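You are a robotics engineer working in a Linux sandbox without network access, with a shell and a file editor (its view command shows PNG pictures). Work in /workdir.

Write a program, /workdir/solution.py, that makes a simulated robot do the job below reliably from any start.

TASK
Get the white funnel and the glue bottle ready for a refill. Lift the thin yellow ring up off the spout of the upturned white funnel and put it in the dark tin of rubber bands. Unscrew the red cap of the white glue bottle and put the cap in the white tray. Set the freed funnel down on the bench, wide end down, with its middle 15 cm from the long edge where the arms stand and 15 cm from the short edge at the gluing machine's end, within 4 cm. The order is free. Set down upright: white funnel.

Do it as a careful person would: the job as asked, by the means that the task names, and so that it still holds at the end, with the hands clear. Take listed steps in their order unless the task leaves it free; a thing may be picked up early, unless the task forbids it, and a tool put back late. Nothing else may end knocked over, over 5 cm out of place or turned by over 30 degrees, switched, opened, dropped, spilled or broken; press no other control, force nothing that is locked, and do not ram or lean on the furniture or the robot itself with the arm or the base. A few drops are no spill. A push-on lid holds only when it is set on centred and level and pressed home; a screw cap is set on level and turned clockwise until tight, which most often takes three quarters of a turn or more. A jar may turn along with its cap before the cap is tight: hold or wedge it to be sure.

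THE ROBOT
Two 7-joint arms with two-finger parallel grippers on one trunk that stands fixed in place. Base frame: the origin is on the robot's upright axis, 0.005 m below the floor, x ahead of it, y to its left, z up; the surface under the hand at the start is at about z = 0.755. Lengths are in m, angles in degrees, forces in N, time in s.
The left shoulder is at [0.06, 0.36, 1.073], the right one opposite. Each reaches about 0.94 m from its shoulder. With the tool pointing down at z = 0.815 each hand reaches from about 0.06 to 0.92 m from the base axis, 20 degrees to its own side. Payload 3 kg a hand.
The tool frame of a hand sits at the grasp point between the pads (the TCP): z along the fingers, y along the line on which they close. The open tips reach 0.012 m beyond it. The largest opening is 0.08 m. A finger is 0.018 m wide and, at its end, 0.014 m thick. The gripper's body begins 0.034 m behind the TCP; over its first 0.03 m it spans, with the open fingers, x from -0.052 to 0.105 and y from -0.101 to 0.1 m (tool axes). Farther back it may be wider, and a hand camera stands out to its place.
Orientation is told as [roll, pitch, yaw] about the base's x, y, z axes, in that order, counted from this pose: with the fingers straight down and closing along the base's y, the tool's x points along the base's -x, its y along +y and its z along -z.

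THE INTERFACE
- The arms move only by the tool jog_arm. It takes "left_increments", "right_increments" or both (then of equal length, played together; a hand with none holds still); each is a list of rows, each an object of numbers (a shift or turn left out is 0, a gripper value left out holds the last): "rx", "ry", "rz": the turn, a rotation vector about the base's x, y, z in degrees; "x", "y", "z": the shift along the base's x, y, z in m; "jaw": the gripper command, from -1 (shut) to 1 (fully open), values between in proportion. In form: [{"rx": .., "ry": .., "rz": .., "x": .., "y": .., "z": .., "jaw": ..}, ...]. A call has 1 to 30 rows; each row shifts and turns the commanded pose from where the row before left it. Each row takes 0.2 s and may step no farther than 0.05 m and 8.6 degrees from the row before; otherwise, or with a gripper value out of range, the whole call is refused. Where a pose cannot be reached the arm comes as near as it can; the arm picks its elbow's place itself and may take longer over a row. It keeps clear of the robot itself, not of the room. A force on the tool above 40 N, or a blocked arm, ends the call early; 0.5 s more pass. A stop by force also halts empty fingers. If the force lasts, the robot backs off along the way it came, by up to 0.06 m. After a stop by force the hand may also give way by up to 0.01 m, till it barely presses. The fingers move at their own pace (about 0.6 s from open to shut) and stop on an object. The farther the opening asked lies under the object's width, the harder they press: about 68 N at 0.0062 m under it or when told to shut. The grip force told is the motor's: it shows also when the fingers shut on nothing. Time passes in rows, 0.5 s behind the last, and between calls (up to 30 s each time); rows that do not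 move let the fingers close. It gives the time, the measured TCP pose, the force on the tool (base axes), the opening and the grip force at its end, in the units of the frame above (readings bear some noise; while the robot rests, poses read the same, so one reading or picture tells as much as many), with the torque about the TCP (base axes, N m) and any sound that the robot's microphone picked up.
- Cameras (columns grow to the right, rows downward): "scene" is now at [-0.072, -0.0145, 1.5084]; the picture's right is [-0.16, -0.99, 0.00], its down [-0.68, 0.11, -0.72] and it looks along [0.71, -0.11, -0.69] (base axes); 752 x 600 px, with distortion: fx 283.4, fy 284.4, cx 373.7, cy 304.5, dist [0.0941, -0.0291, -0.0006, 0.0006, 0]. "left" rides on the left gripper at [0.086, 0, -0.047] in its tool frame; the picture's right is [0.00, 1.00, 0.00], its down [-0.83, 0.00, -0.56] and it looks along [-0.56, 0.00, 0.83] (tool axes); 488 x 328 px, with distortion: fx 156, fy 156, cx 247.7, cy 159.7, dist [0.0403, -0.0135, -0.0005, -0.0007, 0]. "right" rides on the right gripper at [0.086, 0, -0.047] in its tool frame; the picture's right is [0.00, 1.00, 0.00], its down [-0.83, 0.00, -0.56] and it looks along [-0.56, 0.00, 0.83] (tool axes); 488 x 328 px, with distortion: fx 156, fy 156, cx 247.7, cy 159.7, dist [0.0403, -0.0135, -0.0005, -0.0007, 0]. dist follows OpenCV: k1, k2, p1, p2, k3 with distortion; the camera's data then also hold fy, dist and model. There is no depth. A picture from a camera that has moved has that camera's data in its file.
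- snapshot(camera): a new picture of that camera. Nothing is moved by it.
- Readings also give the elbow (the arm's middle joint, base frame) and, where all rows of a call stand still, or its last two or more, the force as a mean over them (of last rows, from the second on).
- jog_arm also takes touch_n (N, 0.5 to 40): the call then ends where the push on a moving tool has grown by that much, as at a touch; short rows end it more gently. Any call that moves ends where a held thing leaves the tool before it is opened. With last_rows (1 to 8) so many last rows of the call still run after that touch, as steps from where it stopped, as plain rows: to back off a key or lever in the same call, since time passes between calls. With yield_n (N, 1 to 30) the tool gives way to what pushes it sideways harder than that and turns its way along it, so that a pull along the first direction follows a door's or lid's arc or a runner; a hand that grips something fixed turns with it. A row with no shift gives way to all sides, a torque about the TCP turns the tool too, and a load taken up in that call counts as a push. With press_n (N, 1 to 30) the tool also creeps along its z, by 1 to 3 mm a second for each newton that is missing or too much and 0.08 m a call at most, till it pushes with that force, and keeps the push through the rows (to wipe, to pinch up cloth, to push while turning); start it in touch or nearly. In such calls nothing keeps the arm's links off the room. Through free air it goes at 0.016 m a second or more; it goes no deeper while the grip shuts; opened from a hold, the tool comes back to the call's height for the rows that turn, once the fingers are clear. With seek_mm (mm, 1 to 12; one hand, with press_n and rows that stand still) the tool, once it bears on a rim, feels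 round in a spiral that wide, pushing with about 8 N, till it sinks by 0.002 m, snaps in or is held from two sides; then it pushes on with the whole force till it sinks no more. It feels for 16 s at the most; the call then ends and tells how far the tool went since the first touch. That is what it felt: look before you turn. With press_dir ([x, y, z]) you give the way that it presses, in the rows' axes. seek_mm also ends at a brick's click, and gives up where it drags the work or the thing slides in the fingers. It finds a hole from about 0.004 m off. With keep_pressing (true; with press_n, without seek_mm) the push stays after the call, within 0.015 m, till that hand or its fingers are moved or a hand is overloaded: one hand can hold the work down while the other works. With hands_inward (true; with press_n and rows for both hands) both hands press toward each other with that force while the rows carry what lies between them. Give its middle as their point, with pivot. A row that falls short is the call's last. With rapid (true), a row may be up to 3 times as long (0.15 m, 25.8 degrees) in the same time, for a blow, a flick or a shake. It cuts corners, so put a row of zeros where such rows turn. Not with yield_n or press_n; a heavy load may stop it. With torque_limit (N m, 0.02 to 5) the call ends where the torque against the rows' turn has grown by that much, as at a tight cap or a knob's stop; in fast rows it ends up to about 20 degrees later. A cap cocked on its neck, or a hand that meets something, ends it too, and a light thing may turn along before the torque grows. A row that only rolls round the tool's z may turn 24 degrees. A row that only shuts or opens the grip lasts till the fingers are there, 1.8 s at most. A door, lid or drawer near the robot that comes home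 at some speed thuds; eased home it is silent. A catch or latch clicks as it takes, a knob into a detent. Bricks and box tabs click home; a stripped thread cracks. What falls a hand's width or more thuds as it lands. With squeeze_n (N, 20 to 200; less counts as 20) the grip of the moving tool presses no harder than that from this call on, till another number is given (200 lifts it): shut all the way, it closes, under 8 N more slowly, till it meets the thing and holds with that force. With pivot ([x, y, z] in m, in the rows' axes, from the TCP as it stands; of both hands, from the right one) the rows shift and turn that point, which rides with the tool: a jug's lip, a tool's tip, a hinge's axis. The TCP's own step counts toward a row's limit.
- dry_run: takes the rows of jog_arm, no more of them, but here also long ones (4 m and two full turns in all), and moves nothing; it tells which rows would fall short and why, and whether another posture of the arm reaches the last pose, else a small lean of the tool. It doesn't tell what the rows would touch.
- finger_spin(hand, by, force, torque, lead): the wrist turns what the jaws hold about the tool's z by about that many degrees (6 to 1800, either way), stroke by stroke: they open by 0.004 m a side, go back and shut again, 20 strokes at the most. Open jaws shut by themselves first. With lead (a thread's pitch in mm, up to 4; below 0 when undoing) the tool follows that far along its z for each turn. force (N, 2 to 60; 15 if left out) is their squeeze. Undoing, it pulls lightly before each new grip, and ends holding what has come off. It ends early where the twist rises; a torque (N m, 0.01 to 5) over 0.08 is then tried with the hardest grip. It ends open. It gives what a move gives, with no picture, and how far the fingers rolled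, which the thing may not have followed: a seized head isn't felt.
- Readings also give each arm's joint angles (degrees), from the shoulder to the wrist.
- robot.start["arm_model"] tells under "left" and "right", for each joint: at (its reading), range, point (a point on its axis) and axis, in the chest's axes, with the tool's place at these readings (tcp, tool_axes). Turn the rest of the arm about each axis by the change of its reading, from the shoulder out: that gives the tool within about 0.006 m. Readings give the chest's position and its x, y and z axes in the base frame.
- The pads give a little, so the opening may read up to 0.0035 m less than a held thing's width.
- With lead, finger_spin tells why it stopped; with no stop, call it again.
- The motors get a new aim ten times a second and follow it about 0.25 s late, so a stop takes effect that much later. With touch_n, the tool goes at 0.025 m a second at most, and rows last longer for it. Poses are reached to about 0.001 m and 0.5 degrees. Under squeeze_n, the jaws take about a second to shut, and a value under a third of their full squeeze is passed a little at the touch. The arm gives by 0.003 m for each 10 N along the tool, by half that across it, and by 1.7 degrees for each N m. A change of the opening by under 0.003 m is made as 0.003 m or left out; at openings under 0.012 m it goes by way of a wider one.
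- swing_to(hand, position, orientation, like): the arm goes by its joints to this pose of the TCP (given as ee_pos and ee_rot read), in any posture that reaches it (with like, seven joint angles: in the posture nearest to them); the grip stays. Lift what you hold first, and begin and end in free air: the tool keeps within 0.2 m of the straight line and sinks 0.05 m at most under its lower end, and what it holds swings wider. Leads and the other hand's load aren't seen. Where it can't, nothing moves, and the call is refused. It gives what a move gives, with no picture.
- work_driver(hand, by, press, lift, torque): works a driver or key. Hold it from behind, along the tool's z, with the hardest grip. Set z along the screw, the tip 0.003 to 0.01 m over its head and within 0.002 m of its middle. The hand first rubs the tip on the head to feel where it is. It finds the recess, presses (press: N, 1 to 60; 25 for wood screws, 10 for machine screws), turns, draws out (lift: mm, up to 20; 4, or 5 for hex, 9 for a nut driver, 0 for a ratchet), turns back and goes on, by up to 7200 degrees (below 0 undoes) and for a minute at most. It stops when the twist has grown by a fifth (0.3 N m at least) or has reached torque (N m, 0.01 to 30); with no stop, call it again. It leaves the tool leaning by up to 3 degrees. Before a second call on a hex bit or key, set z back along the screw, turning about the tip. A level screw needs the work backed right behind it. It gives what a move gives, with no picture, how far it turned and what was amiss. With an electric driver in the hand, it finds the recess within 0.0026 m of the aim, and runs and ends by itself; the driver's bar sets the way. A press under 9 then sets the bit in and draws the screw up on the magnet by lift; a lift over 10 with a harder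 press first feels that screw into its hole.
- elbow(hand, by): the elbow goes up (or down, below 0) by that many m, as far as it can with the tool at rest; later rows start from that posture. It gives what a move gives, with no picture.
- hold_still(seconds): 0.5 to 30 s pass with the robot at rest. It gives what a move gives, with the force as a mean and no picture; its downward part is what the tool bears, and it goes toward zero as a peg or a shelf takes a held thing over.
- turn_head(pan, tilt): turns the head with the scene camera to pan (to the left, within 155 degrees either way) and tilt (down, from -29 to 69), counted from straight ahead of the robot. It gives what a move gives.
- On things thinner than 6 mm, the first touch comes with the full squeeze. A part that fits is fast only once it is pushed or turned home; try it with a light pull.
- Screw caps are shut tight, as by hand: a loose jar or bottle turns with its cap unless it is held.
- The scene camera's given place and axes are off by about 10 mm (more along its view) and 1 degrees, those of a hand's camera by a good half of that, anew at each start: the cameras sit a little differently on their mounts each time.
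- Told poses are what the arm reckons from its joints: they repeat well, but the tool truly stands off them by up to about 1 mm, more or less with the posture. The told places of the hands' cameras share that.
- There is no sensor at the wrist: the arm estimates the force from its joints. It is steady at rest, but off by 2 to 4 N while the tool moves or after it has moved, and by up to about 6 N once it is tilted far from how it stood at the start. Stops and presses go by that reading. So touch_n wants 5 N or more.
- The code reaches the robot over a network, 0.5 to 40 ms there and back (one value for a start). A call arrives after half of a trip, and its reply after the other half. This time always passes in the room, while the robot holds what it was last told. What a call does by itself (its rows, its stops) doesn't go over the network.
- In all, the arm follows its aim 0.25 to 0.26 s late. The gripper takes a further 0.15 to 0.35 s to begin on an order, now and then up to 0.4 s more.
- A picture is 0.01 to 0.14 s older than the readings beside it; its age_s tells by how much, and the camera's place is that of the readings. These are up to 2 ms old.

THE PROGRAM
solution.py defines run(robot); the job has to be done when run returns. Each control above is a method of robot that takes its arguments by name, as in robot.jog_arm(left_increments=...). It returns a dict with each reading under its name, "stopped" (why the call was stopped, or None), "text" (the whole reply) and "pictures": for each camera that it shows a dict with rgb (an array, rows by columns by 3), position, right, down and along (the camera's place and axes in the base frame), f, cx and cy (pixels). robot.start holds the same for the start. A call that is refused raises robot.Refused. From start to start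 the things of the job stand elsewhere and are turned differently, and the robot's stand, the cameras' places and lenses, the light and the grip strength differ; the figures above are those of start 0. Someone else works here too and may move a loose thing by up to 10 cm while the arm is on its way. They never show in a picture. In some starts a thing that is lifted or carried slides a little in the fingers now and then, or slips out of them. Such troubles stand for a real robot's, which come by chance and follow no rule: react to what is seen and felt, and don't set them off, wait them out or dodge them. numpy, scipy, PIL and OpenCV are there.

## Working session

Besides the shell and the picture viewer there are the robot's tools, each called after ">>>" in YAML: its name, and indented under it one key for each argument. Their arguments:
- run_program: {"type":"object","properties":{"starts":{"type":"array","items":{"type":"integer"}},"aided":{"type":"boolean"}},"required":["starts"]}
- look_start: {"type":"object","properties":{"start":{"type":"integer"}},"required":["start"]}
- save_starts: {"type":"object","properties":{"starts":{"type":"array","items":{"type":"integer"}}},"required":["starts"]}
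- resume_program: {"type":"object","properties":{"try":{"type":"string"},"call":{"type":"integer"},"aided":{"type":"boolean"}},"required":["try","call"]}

Start 0 reads:
time_s: 0.0
left_ee_pos: [0.5633, 0.4143, 1.1489]
left_ee_rot: [0.1, -0.1, 0.1]
left_wrist_force: [0.0, 0.0, 0.0]
left_ft_torque: [0.0, 0.0, 0.0]
left_finger_gap: 0.08
left_grasp_force: 0.0
left_joint angles: [-4.1, -9.9, -1.9, 118.2, -0.4, 71.6, -5.8]
left_elbow: [0.0869, 0.365, 1.398]
right_ee_pos: [0.529, -0.1004, 1.1111]
right_ee_rot: [0.0, 0.0, -0.1]
right_wrist_force: [0.0, 0.0, 0.0]
right_ft_torque: [0.0, 0.0, 0.0]
right_finger_gap: 0.08
right_grasp_force: 0.0
right_joint angles: [24.4, -3.6, 4.5, 116.8, 0.3, 66.8, 28.9]
right_elbow: [0.1139, -0.3281, 1.3938]
chest position: [0.0, -0.0, 1.0731]
chest axes: [[1.0, -0.0002, 0.0], [0.0002, 1.0, 0.0], [0.0, 0.0, 1.0]]
head pan, tilt: [-9.0, 43.7]
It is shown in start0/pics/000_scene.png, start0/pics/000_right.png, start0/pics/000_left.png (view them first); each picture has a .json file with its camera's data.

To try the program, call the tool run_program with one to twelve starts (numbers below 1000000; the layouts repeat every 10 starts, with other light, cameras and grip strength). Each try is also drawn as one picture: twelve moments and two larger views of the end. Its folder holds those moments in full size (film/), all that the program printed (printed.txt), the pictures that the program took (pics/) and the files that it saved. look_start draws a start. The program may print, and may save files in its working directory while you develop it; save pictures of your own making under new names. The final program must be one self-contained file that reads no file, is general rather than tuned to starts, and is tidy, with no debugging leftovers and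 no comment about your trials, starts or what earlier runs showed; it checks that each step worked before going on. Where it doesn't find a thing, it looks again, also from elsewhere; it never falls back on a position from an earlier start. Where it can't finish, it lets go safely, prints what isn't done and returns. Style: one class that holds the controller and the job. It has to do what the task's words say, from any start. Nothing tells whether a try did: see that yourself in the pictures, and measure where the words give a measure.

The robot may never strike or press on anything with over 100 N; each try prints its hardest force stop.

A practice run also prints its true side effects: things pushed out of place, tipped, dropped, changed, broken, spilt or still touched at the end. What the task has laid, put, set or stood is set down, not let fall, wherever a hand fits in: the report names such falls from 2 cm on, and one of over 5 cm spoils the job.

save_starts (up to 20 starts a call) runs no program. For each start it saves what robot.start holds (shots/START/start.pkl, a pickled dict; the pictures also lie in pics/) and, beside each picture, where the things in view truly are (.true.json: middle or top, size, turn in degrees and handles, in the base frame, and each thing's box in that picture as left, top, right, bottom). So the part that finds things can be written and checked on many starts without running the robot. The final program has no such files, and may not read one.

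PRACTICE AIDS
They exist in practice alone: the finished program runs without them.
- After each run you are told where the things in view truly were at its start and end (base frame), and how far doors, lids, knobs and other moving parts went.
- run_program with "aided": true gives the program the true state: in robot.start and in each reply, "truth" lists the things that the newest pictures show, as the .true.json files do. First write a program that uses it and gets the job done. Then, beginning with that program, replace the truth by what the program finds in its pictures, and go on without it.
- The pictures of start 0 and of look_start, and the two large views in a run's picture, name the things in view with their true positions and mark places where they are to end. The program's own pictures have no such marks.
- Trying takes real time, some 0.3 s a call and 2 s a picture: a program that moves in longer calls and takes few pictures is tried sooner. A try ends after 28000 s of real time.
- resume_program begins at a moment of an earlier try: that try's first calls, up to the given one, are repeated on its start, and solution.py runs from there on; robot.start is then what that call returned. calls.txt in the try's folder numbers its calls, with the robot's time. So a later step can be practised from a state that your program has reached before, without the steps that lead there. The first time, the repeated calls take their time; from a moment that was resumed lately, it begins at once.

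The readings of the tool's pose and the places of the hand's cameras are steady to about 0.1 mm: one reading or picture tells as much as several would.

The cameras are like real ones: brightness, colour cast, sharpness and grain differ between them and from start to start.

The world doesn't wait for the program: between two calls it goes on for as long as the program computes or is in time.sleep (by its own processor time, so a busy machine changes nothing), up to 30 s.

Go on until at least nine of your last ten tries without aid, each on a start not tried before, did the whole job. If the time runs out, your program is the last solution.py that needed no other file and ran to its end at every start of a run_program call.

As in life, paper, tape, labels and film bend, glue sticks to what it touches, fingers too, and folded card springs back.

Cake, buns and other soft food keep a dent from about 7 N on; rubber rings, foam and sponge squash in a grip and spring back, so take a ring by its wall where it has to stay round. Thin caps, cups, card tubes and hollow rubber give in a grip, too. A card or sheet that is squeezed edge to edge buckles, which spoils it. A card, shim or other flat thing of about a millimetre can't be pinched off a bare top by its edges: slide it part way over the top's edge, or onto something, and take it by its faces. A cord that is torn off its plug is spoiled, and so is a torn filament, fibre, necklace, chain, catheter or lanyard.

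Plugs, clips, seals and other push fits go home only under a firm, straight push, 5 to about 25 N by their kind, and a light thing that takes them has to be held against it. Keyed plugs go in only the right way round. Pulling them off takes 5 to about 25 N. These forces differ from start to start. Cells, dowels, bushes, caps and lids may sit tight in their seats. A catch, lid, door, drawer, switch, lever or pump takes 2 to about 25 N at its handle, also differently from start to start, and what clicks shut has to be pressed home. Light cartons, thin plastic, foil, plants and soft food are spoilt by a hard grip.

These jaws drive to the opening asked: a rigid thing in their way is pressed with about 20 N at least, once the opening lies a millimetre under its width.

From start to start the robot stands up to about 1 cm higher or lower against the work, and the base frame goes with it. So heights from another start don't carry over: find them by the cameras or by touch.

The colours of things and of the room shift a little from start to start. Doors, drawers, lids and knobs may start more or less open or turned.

```bash
cd /workdir; ls -laR . | head -60; cat start0/pics/*.json; nproc; free -g; python3 -c "import cv2, scipy, numpy; print(cv2.__version__, scipy.__version__, numpy.__version__)"
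```

```text
.:
total 16
drwxr-xr-x  4 agent agent 4096 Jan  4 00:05 .
drwxr-xr-x 22 root  root  4096 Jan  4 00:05 ..
drwxr-xr-x  2 agent agent 4096 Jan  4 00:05 pics
drwxr-xr-x  3 agent agent 4096 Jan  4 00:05 start0

./pics:
total 8
drwxr-xr-x 2 agent agent 4096 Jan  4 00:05 .
drwxr-xr-x 4 agent agent 4096 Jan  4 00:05 ..

./start0:
total 12
drwxr-xr-x 3 agent agent 4096 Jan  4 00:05 .
drwxr-xr-x 4 agent agent 4096 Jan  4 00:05 ..
drwxr-xr-x 2 agent agent 4096 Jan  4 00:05 pics

./start0/pics:
total 1192
drwxr-xr-x 2 agent agent   4096 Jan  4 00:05 .
drwxr-xr-x 3 agent agent   4096 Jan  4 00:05 ..
-rw-r--r-- 1 agent agent    274 Jan  1  1970 000_left.json
-rw-r--r-- 1 agent agent 248172 Jan  1  1970 000_left.png
-rw-r--r-- 1 agent agent    276 Jan  1  1970 000_right.json
-rw-r--r-- 1 agent agent 246107 Jan  1  1970 000_right.png
-rw-r--r-- 1 agent agent    278 Jan  1  1970 000_scene.json
-rw-r--r-- 1 agent agent 696952 Jan  1  1970 000_scene.png
{"position": [0.4774, 0.4129, 1.196], "right": [-0.0022, 1.0, 0.0027], "down": [0.8257, 0.0003, 0.5641], "along": [0.5641, 0.0034, -0.8257], "f": 156.0, "cx": 247.7, "cy": 159.7, "fy": 156.0, "dist": [0.0403, -0.0135, -0.0005, -0.0007, 0], "model": "radial", "age_s": 0.041}{"position": [0.4427, -0.0987, 1.1579], "right": [0.0006, 1.0, 0.0016], "down": [0.8262, -0.0014, 0.5634], "along": [0.5634, 0.0009, -0.8262], "f": 156.0, "cx": 247.7, "cy": 159.7, "fy": 156.0, "dist": [0.0403, -0.0135, -0.0005, -0.0007, 0], "model": "radial", "age_s": 0.034}{"position": [-0.072, -0.0145, 1.5084], "right": [-0.1561, -0.9877, 0.0], "down": [-0.683, 0.1079, -0.7224], "along": [0.7136, -0.1127, -0.6914], "f": 283.4, "cx": 373.7, "cy": 304.5, "fy": 284.4, "dist": [0.0941, -0.0291, -0.0006, 0.0006, 0], "model": "radial", "age_s": 0.047}2
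               total        used        free      shared  buff/cache   available
Mem:               3           0           3           0           0           3
Swap:              0           0           0
4.12.0 1.16.1 2.3.5
```

View /workdir/start0/pics/000_scene.png

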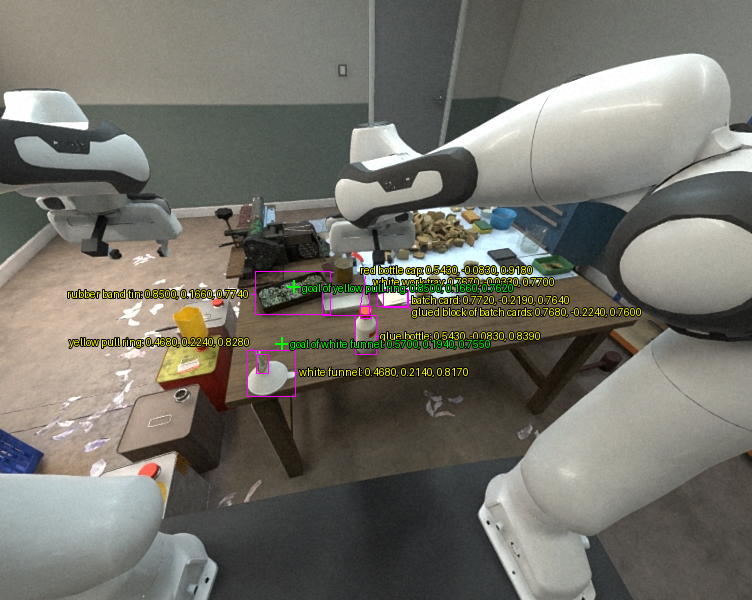

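View /workdir/start0/pics/000_right.png

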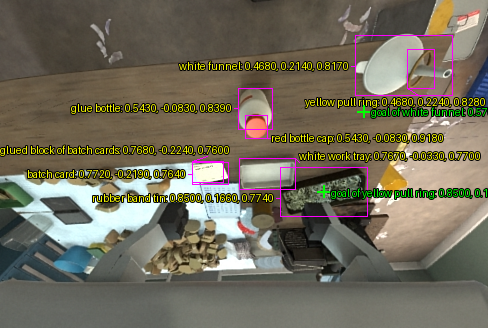

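View /workdir/start0/pics/000_left.png

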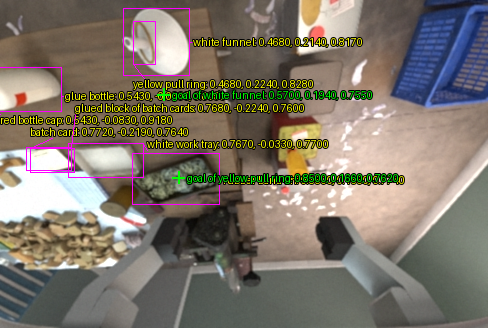

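>>> save_starts:
  starts: [0,1,2,3,4,5,6,7,8,9,10,11,12,13,14,15,16,17,18,19]

```text
shots/0: start.pkl, pics/000_scene.true.json, pics/000_right.true.json, pics/000_left.true.json
shots/1: start.pkl, pics/000_scene.true.json, pics/000_right.true.json, pics/000_left.true.json
shots/2: start.pkl, pics/000_scene.true.json, pics/000_right.true.json, pics/000_left.true.json
shots/3: start.pkl, pics/000_scene.true.json, pics/000_right.true.json, pics/000_left.true.json
shots/4: start.pkl, pics/000_scene.true.json, pics/000_right.true.json, pics/000_left.true.json
shots/5: start.pkl, pics/000_scene.true.json, pics/000_right.true.json, pics/000_left.true.json
shots/6: start.pkl, pics/000_scene.true.json, pics/000_right.true.json, pics/000_left.true.json
shots/7: start.pkl, pics/000_scene.true.json, pics/000_right.true.json, pics/000_left.true.json
shots/8: start.pkl, pics/000_scene.true.json, pics/000_right.true.json, pics/000_left.true.json
shots/9: start.pkl, pics/000_scene.true.json, pics/000_right.true.json, pics/000_left.true.json
shots/10: start.pkl, pics/000_scene.true.json, pics/000_right.true.json, pics/000_left.true.json
shots/11: start.pkl, pics/000_scene.true.json, pics/000_right.true.json, pics/000_left.true.json
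shots/12: start.pkl, pics/000_scene.true.json, pics/000_right.true.json, pics/000_left.true.json
shots/13: start.pkl, pics/000_scene.true.json, pics/000_right.true.json, pics/000_left.true.json
shots/14: start.pkl, pics/000_scene.true.json, pics/000_right.true.json, pics/000_left.true.json
shots/15: start.pkl, pics/000_scene.true.json, pics/000_right.true.json, pics/000_left.true.json
shots/16: start.pkl, pics/000_scene.true.json, pics/000_right.true.json, pics/000_left.true.json
shots/17: start.pkl, pics/000_scene.true.json, pics/000_right.true.json, pics/000_left.true.json
shots/18: start.pkl, pics/000_scene.true.json, pics/000_right.true.json, pics/000_left.true.json
shots/19: start.pkl, pics/000_scene.true.json, pics/000_right.true.json, pics/000_left.true.json
```

```bash
cd /workdir; ls shots/0 shots/0/pics; cat shots/0/pics/000_scene.true.json; echo; python3 -c "
import pickle
d=pickle.load(open('shots/0/start.pkl','rb'))
for k,v in d.items():
    if k=='pictures':
        for c,p in v.items(): print(c,{a:(b if a!='rgb' else b.shape) for a,b in p.items()})
    else: print(k,repr(v))
"
```

```text
shots/0:
pics
start.pkl

shots/0/pics:
000_left.json
000_left.png
000_left.true.json
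000_right.json
000_right.png
000_right.true.json
000_scene.json
000_scene.png
000_scene.true.json
{"time_s": 0.0, "things": [{"name": "yellow pull ring", "centre": [0.468, 0.224, 0.828], "size": [0.031, 0.067, 0.007], "yaw": -90.0, "tilt": 0, "foot_top_z": [0.825, 0.832], "box": [256, 354, 268, 373]}, {"name": "rubber band tin", "centre": [0.85, 0.166, 0.774], "size": [0.267, 0.13, 0.038], "yaw": 110.0, "tilt": 0, "foot_top_z": [0.755, 0.793], "box": [255, 271, 330, 314]}, {"name": "glue bottle", "centre": [0.543, -0.083, 0.839], "size": [0.066, 0.066, 0.168], "yaw": 44.0, "tilt": 0, "foot_top_z": [0.755, 0.923], "box": [355, 315, 376, 354]}, {"name": "white work tray", "centre": [0.767, -0.033, 0.77], "size": [0.17, 0.1, 0.03], "yaw": 95.0, "tilt": 0, "foot_top_z": [0.755, 0.785], "box": [322, 287, 369, 315]}, {"name": "white funnel", "centre": [0.468, 0.214, 0.817], "size": [0.135, 0.115, 0.125], "yaw": -90.0, "tilt": 0, "foot_top_z": [0.755, 0.88], "box": [247, 350, 295, 396]}, {"name": "bench back strip", "top": [0.602, -0.355, 0.755], "size": [1.32, 0.23], "yaw": 95.0}, {"name": "red bottle cap", "centre": [0.543, -0.083, 0.918], "size": [0.036, 0.036, 0.016], "yaw": 44.0, "tilt": 0, "foot_top_z": [0.91, 0.926], "box": [360, 306, 371, 318]}, {"name": "batch card", "centre": [0.772, -0.219, 0.764], "size": [0.1, 0.07, 0.001], "yaw": 104.0, "tilt": 0, "foot_top_z": [0.763, 0.764], "box": [377, 289, 407, 306]}, {"name": "glued block of batch cards", "centre": [0.768, -0.224, 0.76], "size": [0.1, 0.07, 0.007], "yaw": 97.0, "tilt": 0, "foot_top_z": [0.756, 0.763], "box": [383, 290, 408, 307]}]}
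stopped None
text 'time_s: 0.0\nleft_ee_pos: [0.5633, 0.4143, 1.1489]\nleft_ee_rot: [0.1, -0.1, 0.1]\nleft_wrist_force: [0.0, 0.0, 0.0]\nleft_ft_torque: [0.0, 0.0, 0.0]\nleft_finger_gap: 0.08\nleft_grasp_force: 0.0\nleft_joint angles: [-4.1, -9.9, -1.9, 118.2, -0.4, 71.6, -5.8]\nleft_elbow: [0.0869, 0.365, 1.398]\nright_ee_pos: [0.529, -0.1004, 1.1111]\nright_ee_rot: [0.0, 0.0, -0.1]\nright_wrist_force: [0.0, 0.0, 0.0]\nright_ft_torque: [0.0, 0.0, 0.0]\nright_finger_gap: 0.08\nright_grasp_force: 0.0\nright_joint angles: [24.4, -3.6, 4.5, 116.8, 0.3, 66.8, 28.9]\nright_elbow: [0.1139, -0.3281, 1.3938]\nchest position: [0.0, -0.0, 1.0731]\nchest axes: [[1.0, -0.0002, 0.0], [0.0002, 1.0, 0.0], [0.0, 0.0, 1.0]]\nhead pan, tilt: [-9.0, 43.7]'
time_s 0.0
left_ee_pos [0.5633, 0.4143, 1.1489]
left_ee_rot [0.1, -0.1, 0.1]
left_wrist_force [0.0, 0.0, 0.0]
left_ft_torque [0.0, 0.0, 0.0]
left_finger_gap 0.08
left_grasp_force 0.0
left_joint angles [-4.1, -9.9, -1.9, 118.2, -0.4, 71.6, -5.8]
left_elbow [0.0869, 0.365, 1.398]
right_ee_pos [0.529, -0.1004, 1.1111]
right_ee_rot [0.0, 0.0, -0.1]
right_wrist_force [0.0, 0.0, 0.0]
right_ft_torque [0.0, 0.0, 0.0]
right_finger_gap 0.08
right_grasp_force 0.0
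right_joint angles [24.4, -3.6, 4.5, 116.8, 0.3, 66.8, 28.9]
right_elbow [0.1139, -0.3281, 1.3938]
chest position [0.0, -0.0, 1.0731]
chest axes [[1.0, -0.0002, 0.0], [0.0002, 1.0, 0.0], [0.0, 0.0, 1.0]]
head pan, tilt [-9.0, 43.7]
scene {'position': array([-0.072 , -0.0145,  1.5084]), 'right': array([-0.1561, -0.9877,  0.    ]), 'down': array([-0.683 ,  0.1079, -0.7224]), 'along': array([ 0.7136, -0.1127, -0.6914]), 'f': 283.4, 'cx': 373.7, 'cy': 304.5, 'fy': 284.4, 'dist': array([ 0.0941, -0.0291, -0.0006,  0.0006,  0.    ]), 'model': 'radial', 'age_s': 0.047, 'rgb': (600, 752, 3)}
right {'position': array([ 0.4427, -0.0987,  1.1579]), 'right': array([6.0e-04, 1.0e+00, 1.6e-03]), 'down': array([ 0.8262, -0.0014,  0.5634]), 'along': array([ 0.5634,  0.0009, -0.8262]), 'f': 156.0, 'cx': 247.7, 'cy': 159.7, 'fy': 156.0, 'dist': array([ 0.0403, -0.0135, -0.0005, -0.0007,  0.    ]), 'model': 'radial', 'age_s': 0.034, 'rgb': (328, 488, 3)}
left {'position': array([0.4774, 0.4129, 1.196 ]), 'right': array([-0.0022,  1.    ,  0.0027]), 'down': array([8.257e-01, 3.000e-04, 5.641e-01]), 'along': array([ 0.5641,  0.0034, -0.8257]), 'f': 156.0, 'cx': 247.7, 'cy': 159.7, 'fy': 156.0, 'dist': array([ 0.0403, -0.0135, -0.0005, -0.0007,  0.    ]), 'model': 'radial', 'age_s': 0.041, 'rgb': (328, 488, 3)}
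arm_model {'left': {'at': [-4.14, -9.86, -1.87, 118.21, -0.41, 71.57, -5.77], 'range': [[-164.0, 164.0], [-99.0, 99.0], [-164.0, 164.0], [6.0, 174.0], [-164.0, 164.0], [-33.0, 179.0], [-209.0, 119.0]], 'point': [[0.06, 0.36, 0.0], [0.06, 0.36, 0.0], [0.006, 0.3561, 0.3113], [0.0869, 0.3646, 0.3255], [0.4752, 0.4051, 0.2828], [0.4752, 0.4051, 0.2828], [0.5629, 0.4142, 0.1759]], 'axis': [[0.0, 0.0, -1.0], [-0.0722, 0.9974, 0.0], [0.1708, 0.0124, -0.9852], [-0.1042, 0.9945, -0.0056], [-0.9441, -0.0972, 0.315], [-0.102, 0.9948, 0.0012], [-0.0011, -0.0014, 1.0]], 'slides': [False, False, False, False, False, False, False], 'tcp': [0.563, 0.4144, 0.0759], 'tool_axes': [[-1.0, -0.0015, -0.0011], [-0.0015, 1.0, 0.0014], [0.0011, 0.0014, -1.0]]}, 'right': {'at': [24.38, -3.58, 4.5, 116.78, 0.3, 66.78, 28.86], 'range': [[-164.0, 164.0], [-99.0, 99.0], [-164.0, 164.0], [6.0, 174.0], [-164.0, 164.0], [-33.0, 179.0], [-209.0, 119.0]], 'point': [[0.06, -0.36, 0.0], [0.06, -0.36, 0.0], [0.042, -0.3682, 0.3154], [0.1141, -0.3284, 0.3205], [0.4518, -0.1426, 0.245], [0.4518, -0.1426, 0.245], [0.529, -0.1003, 0.138]], 'axis': [[0.0, 0.0, 1.0], [-0.4128, 0.9108, 0.0], [-0.0569, -0.0258, 0.998], [-0.4829, 0.8757, -0.0049], [0.8058, 0.4421, -0.3941], [-0.481, 0.8767, 0.0], [0.0002, 0.0001, -1.0]], 'slides': [False, False, False, False, False, False, False], 'tcp': [0.529, -0.1002, 0.038], 'tool_axes': [[-1.0, 0.0018, -0.0002], [0.0018, 1.0, 0.0001], [0.0002, 0.0001, -1.0]]}}
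```

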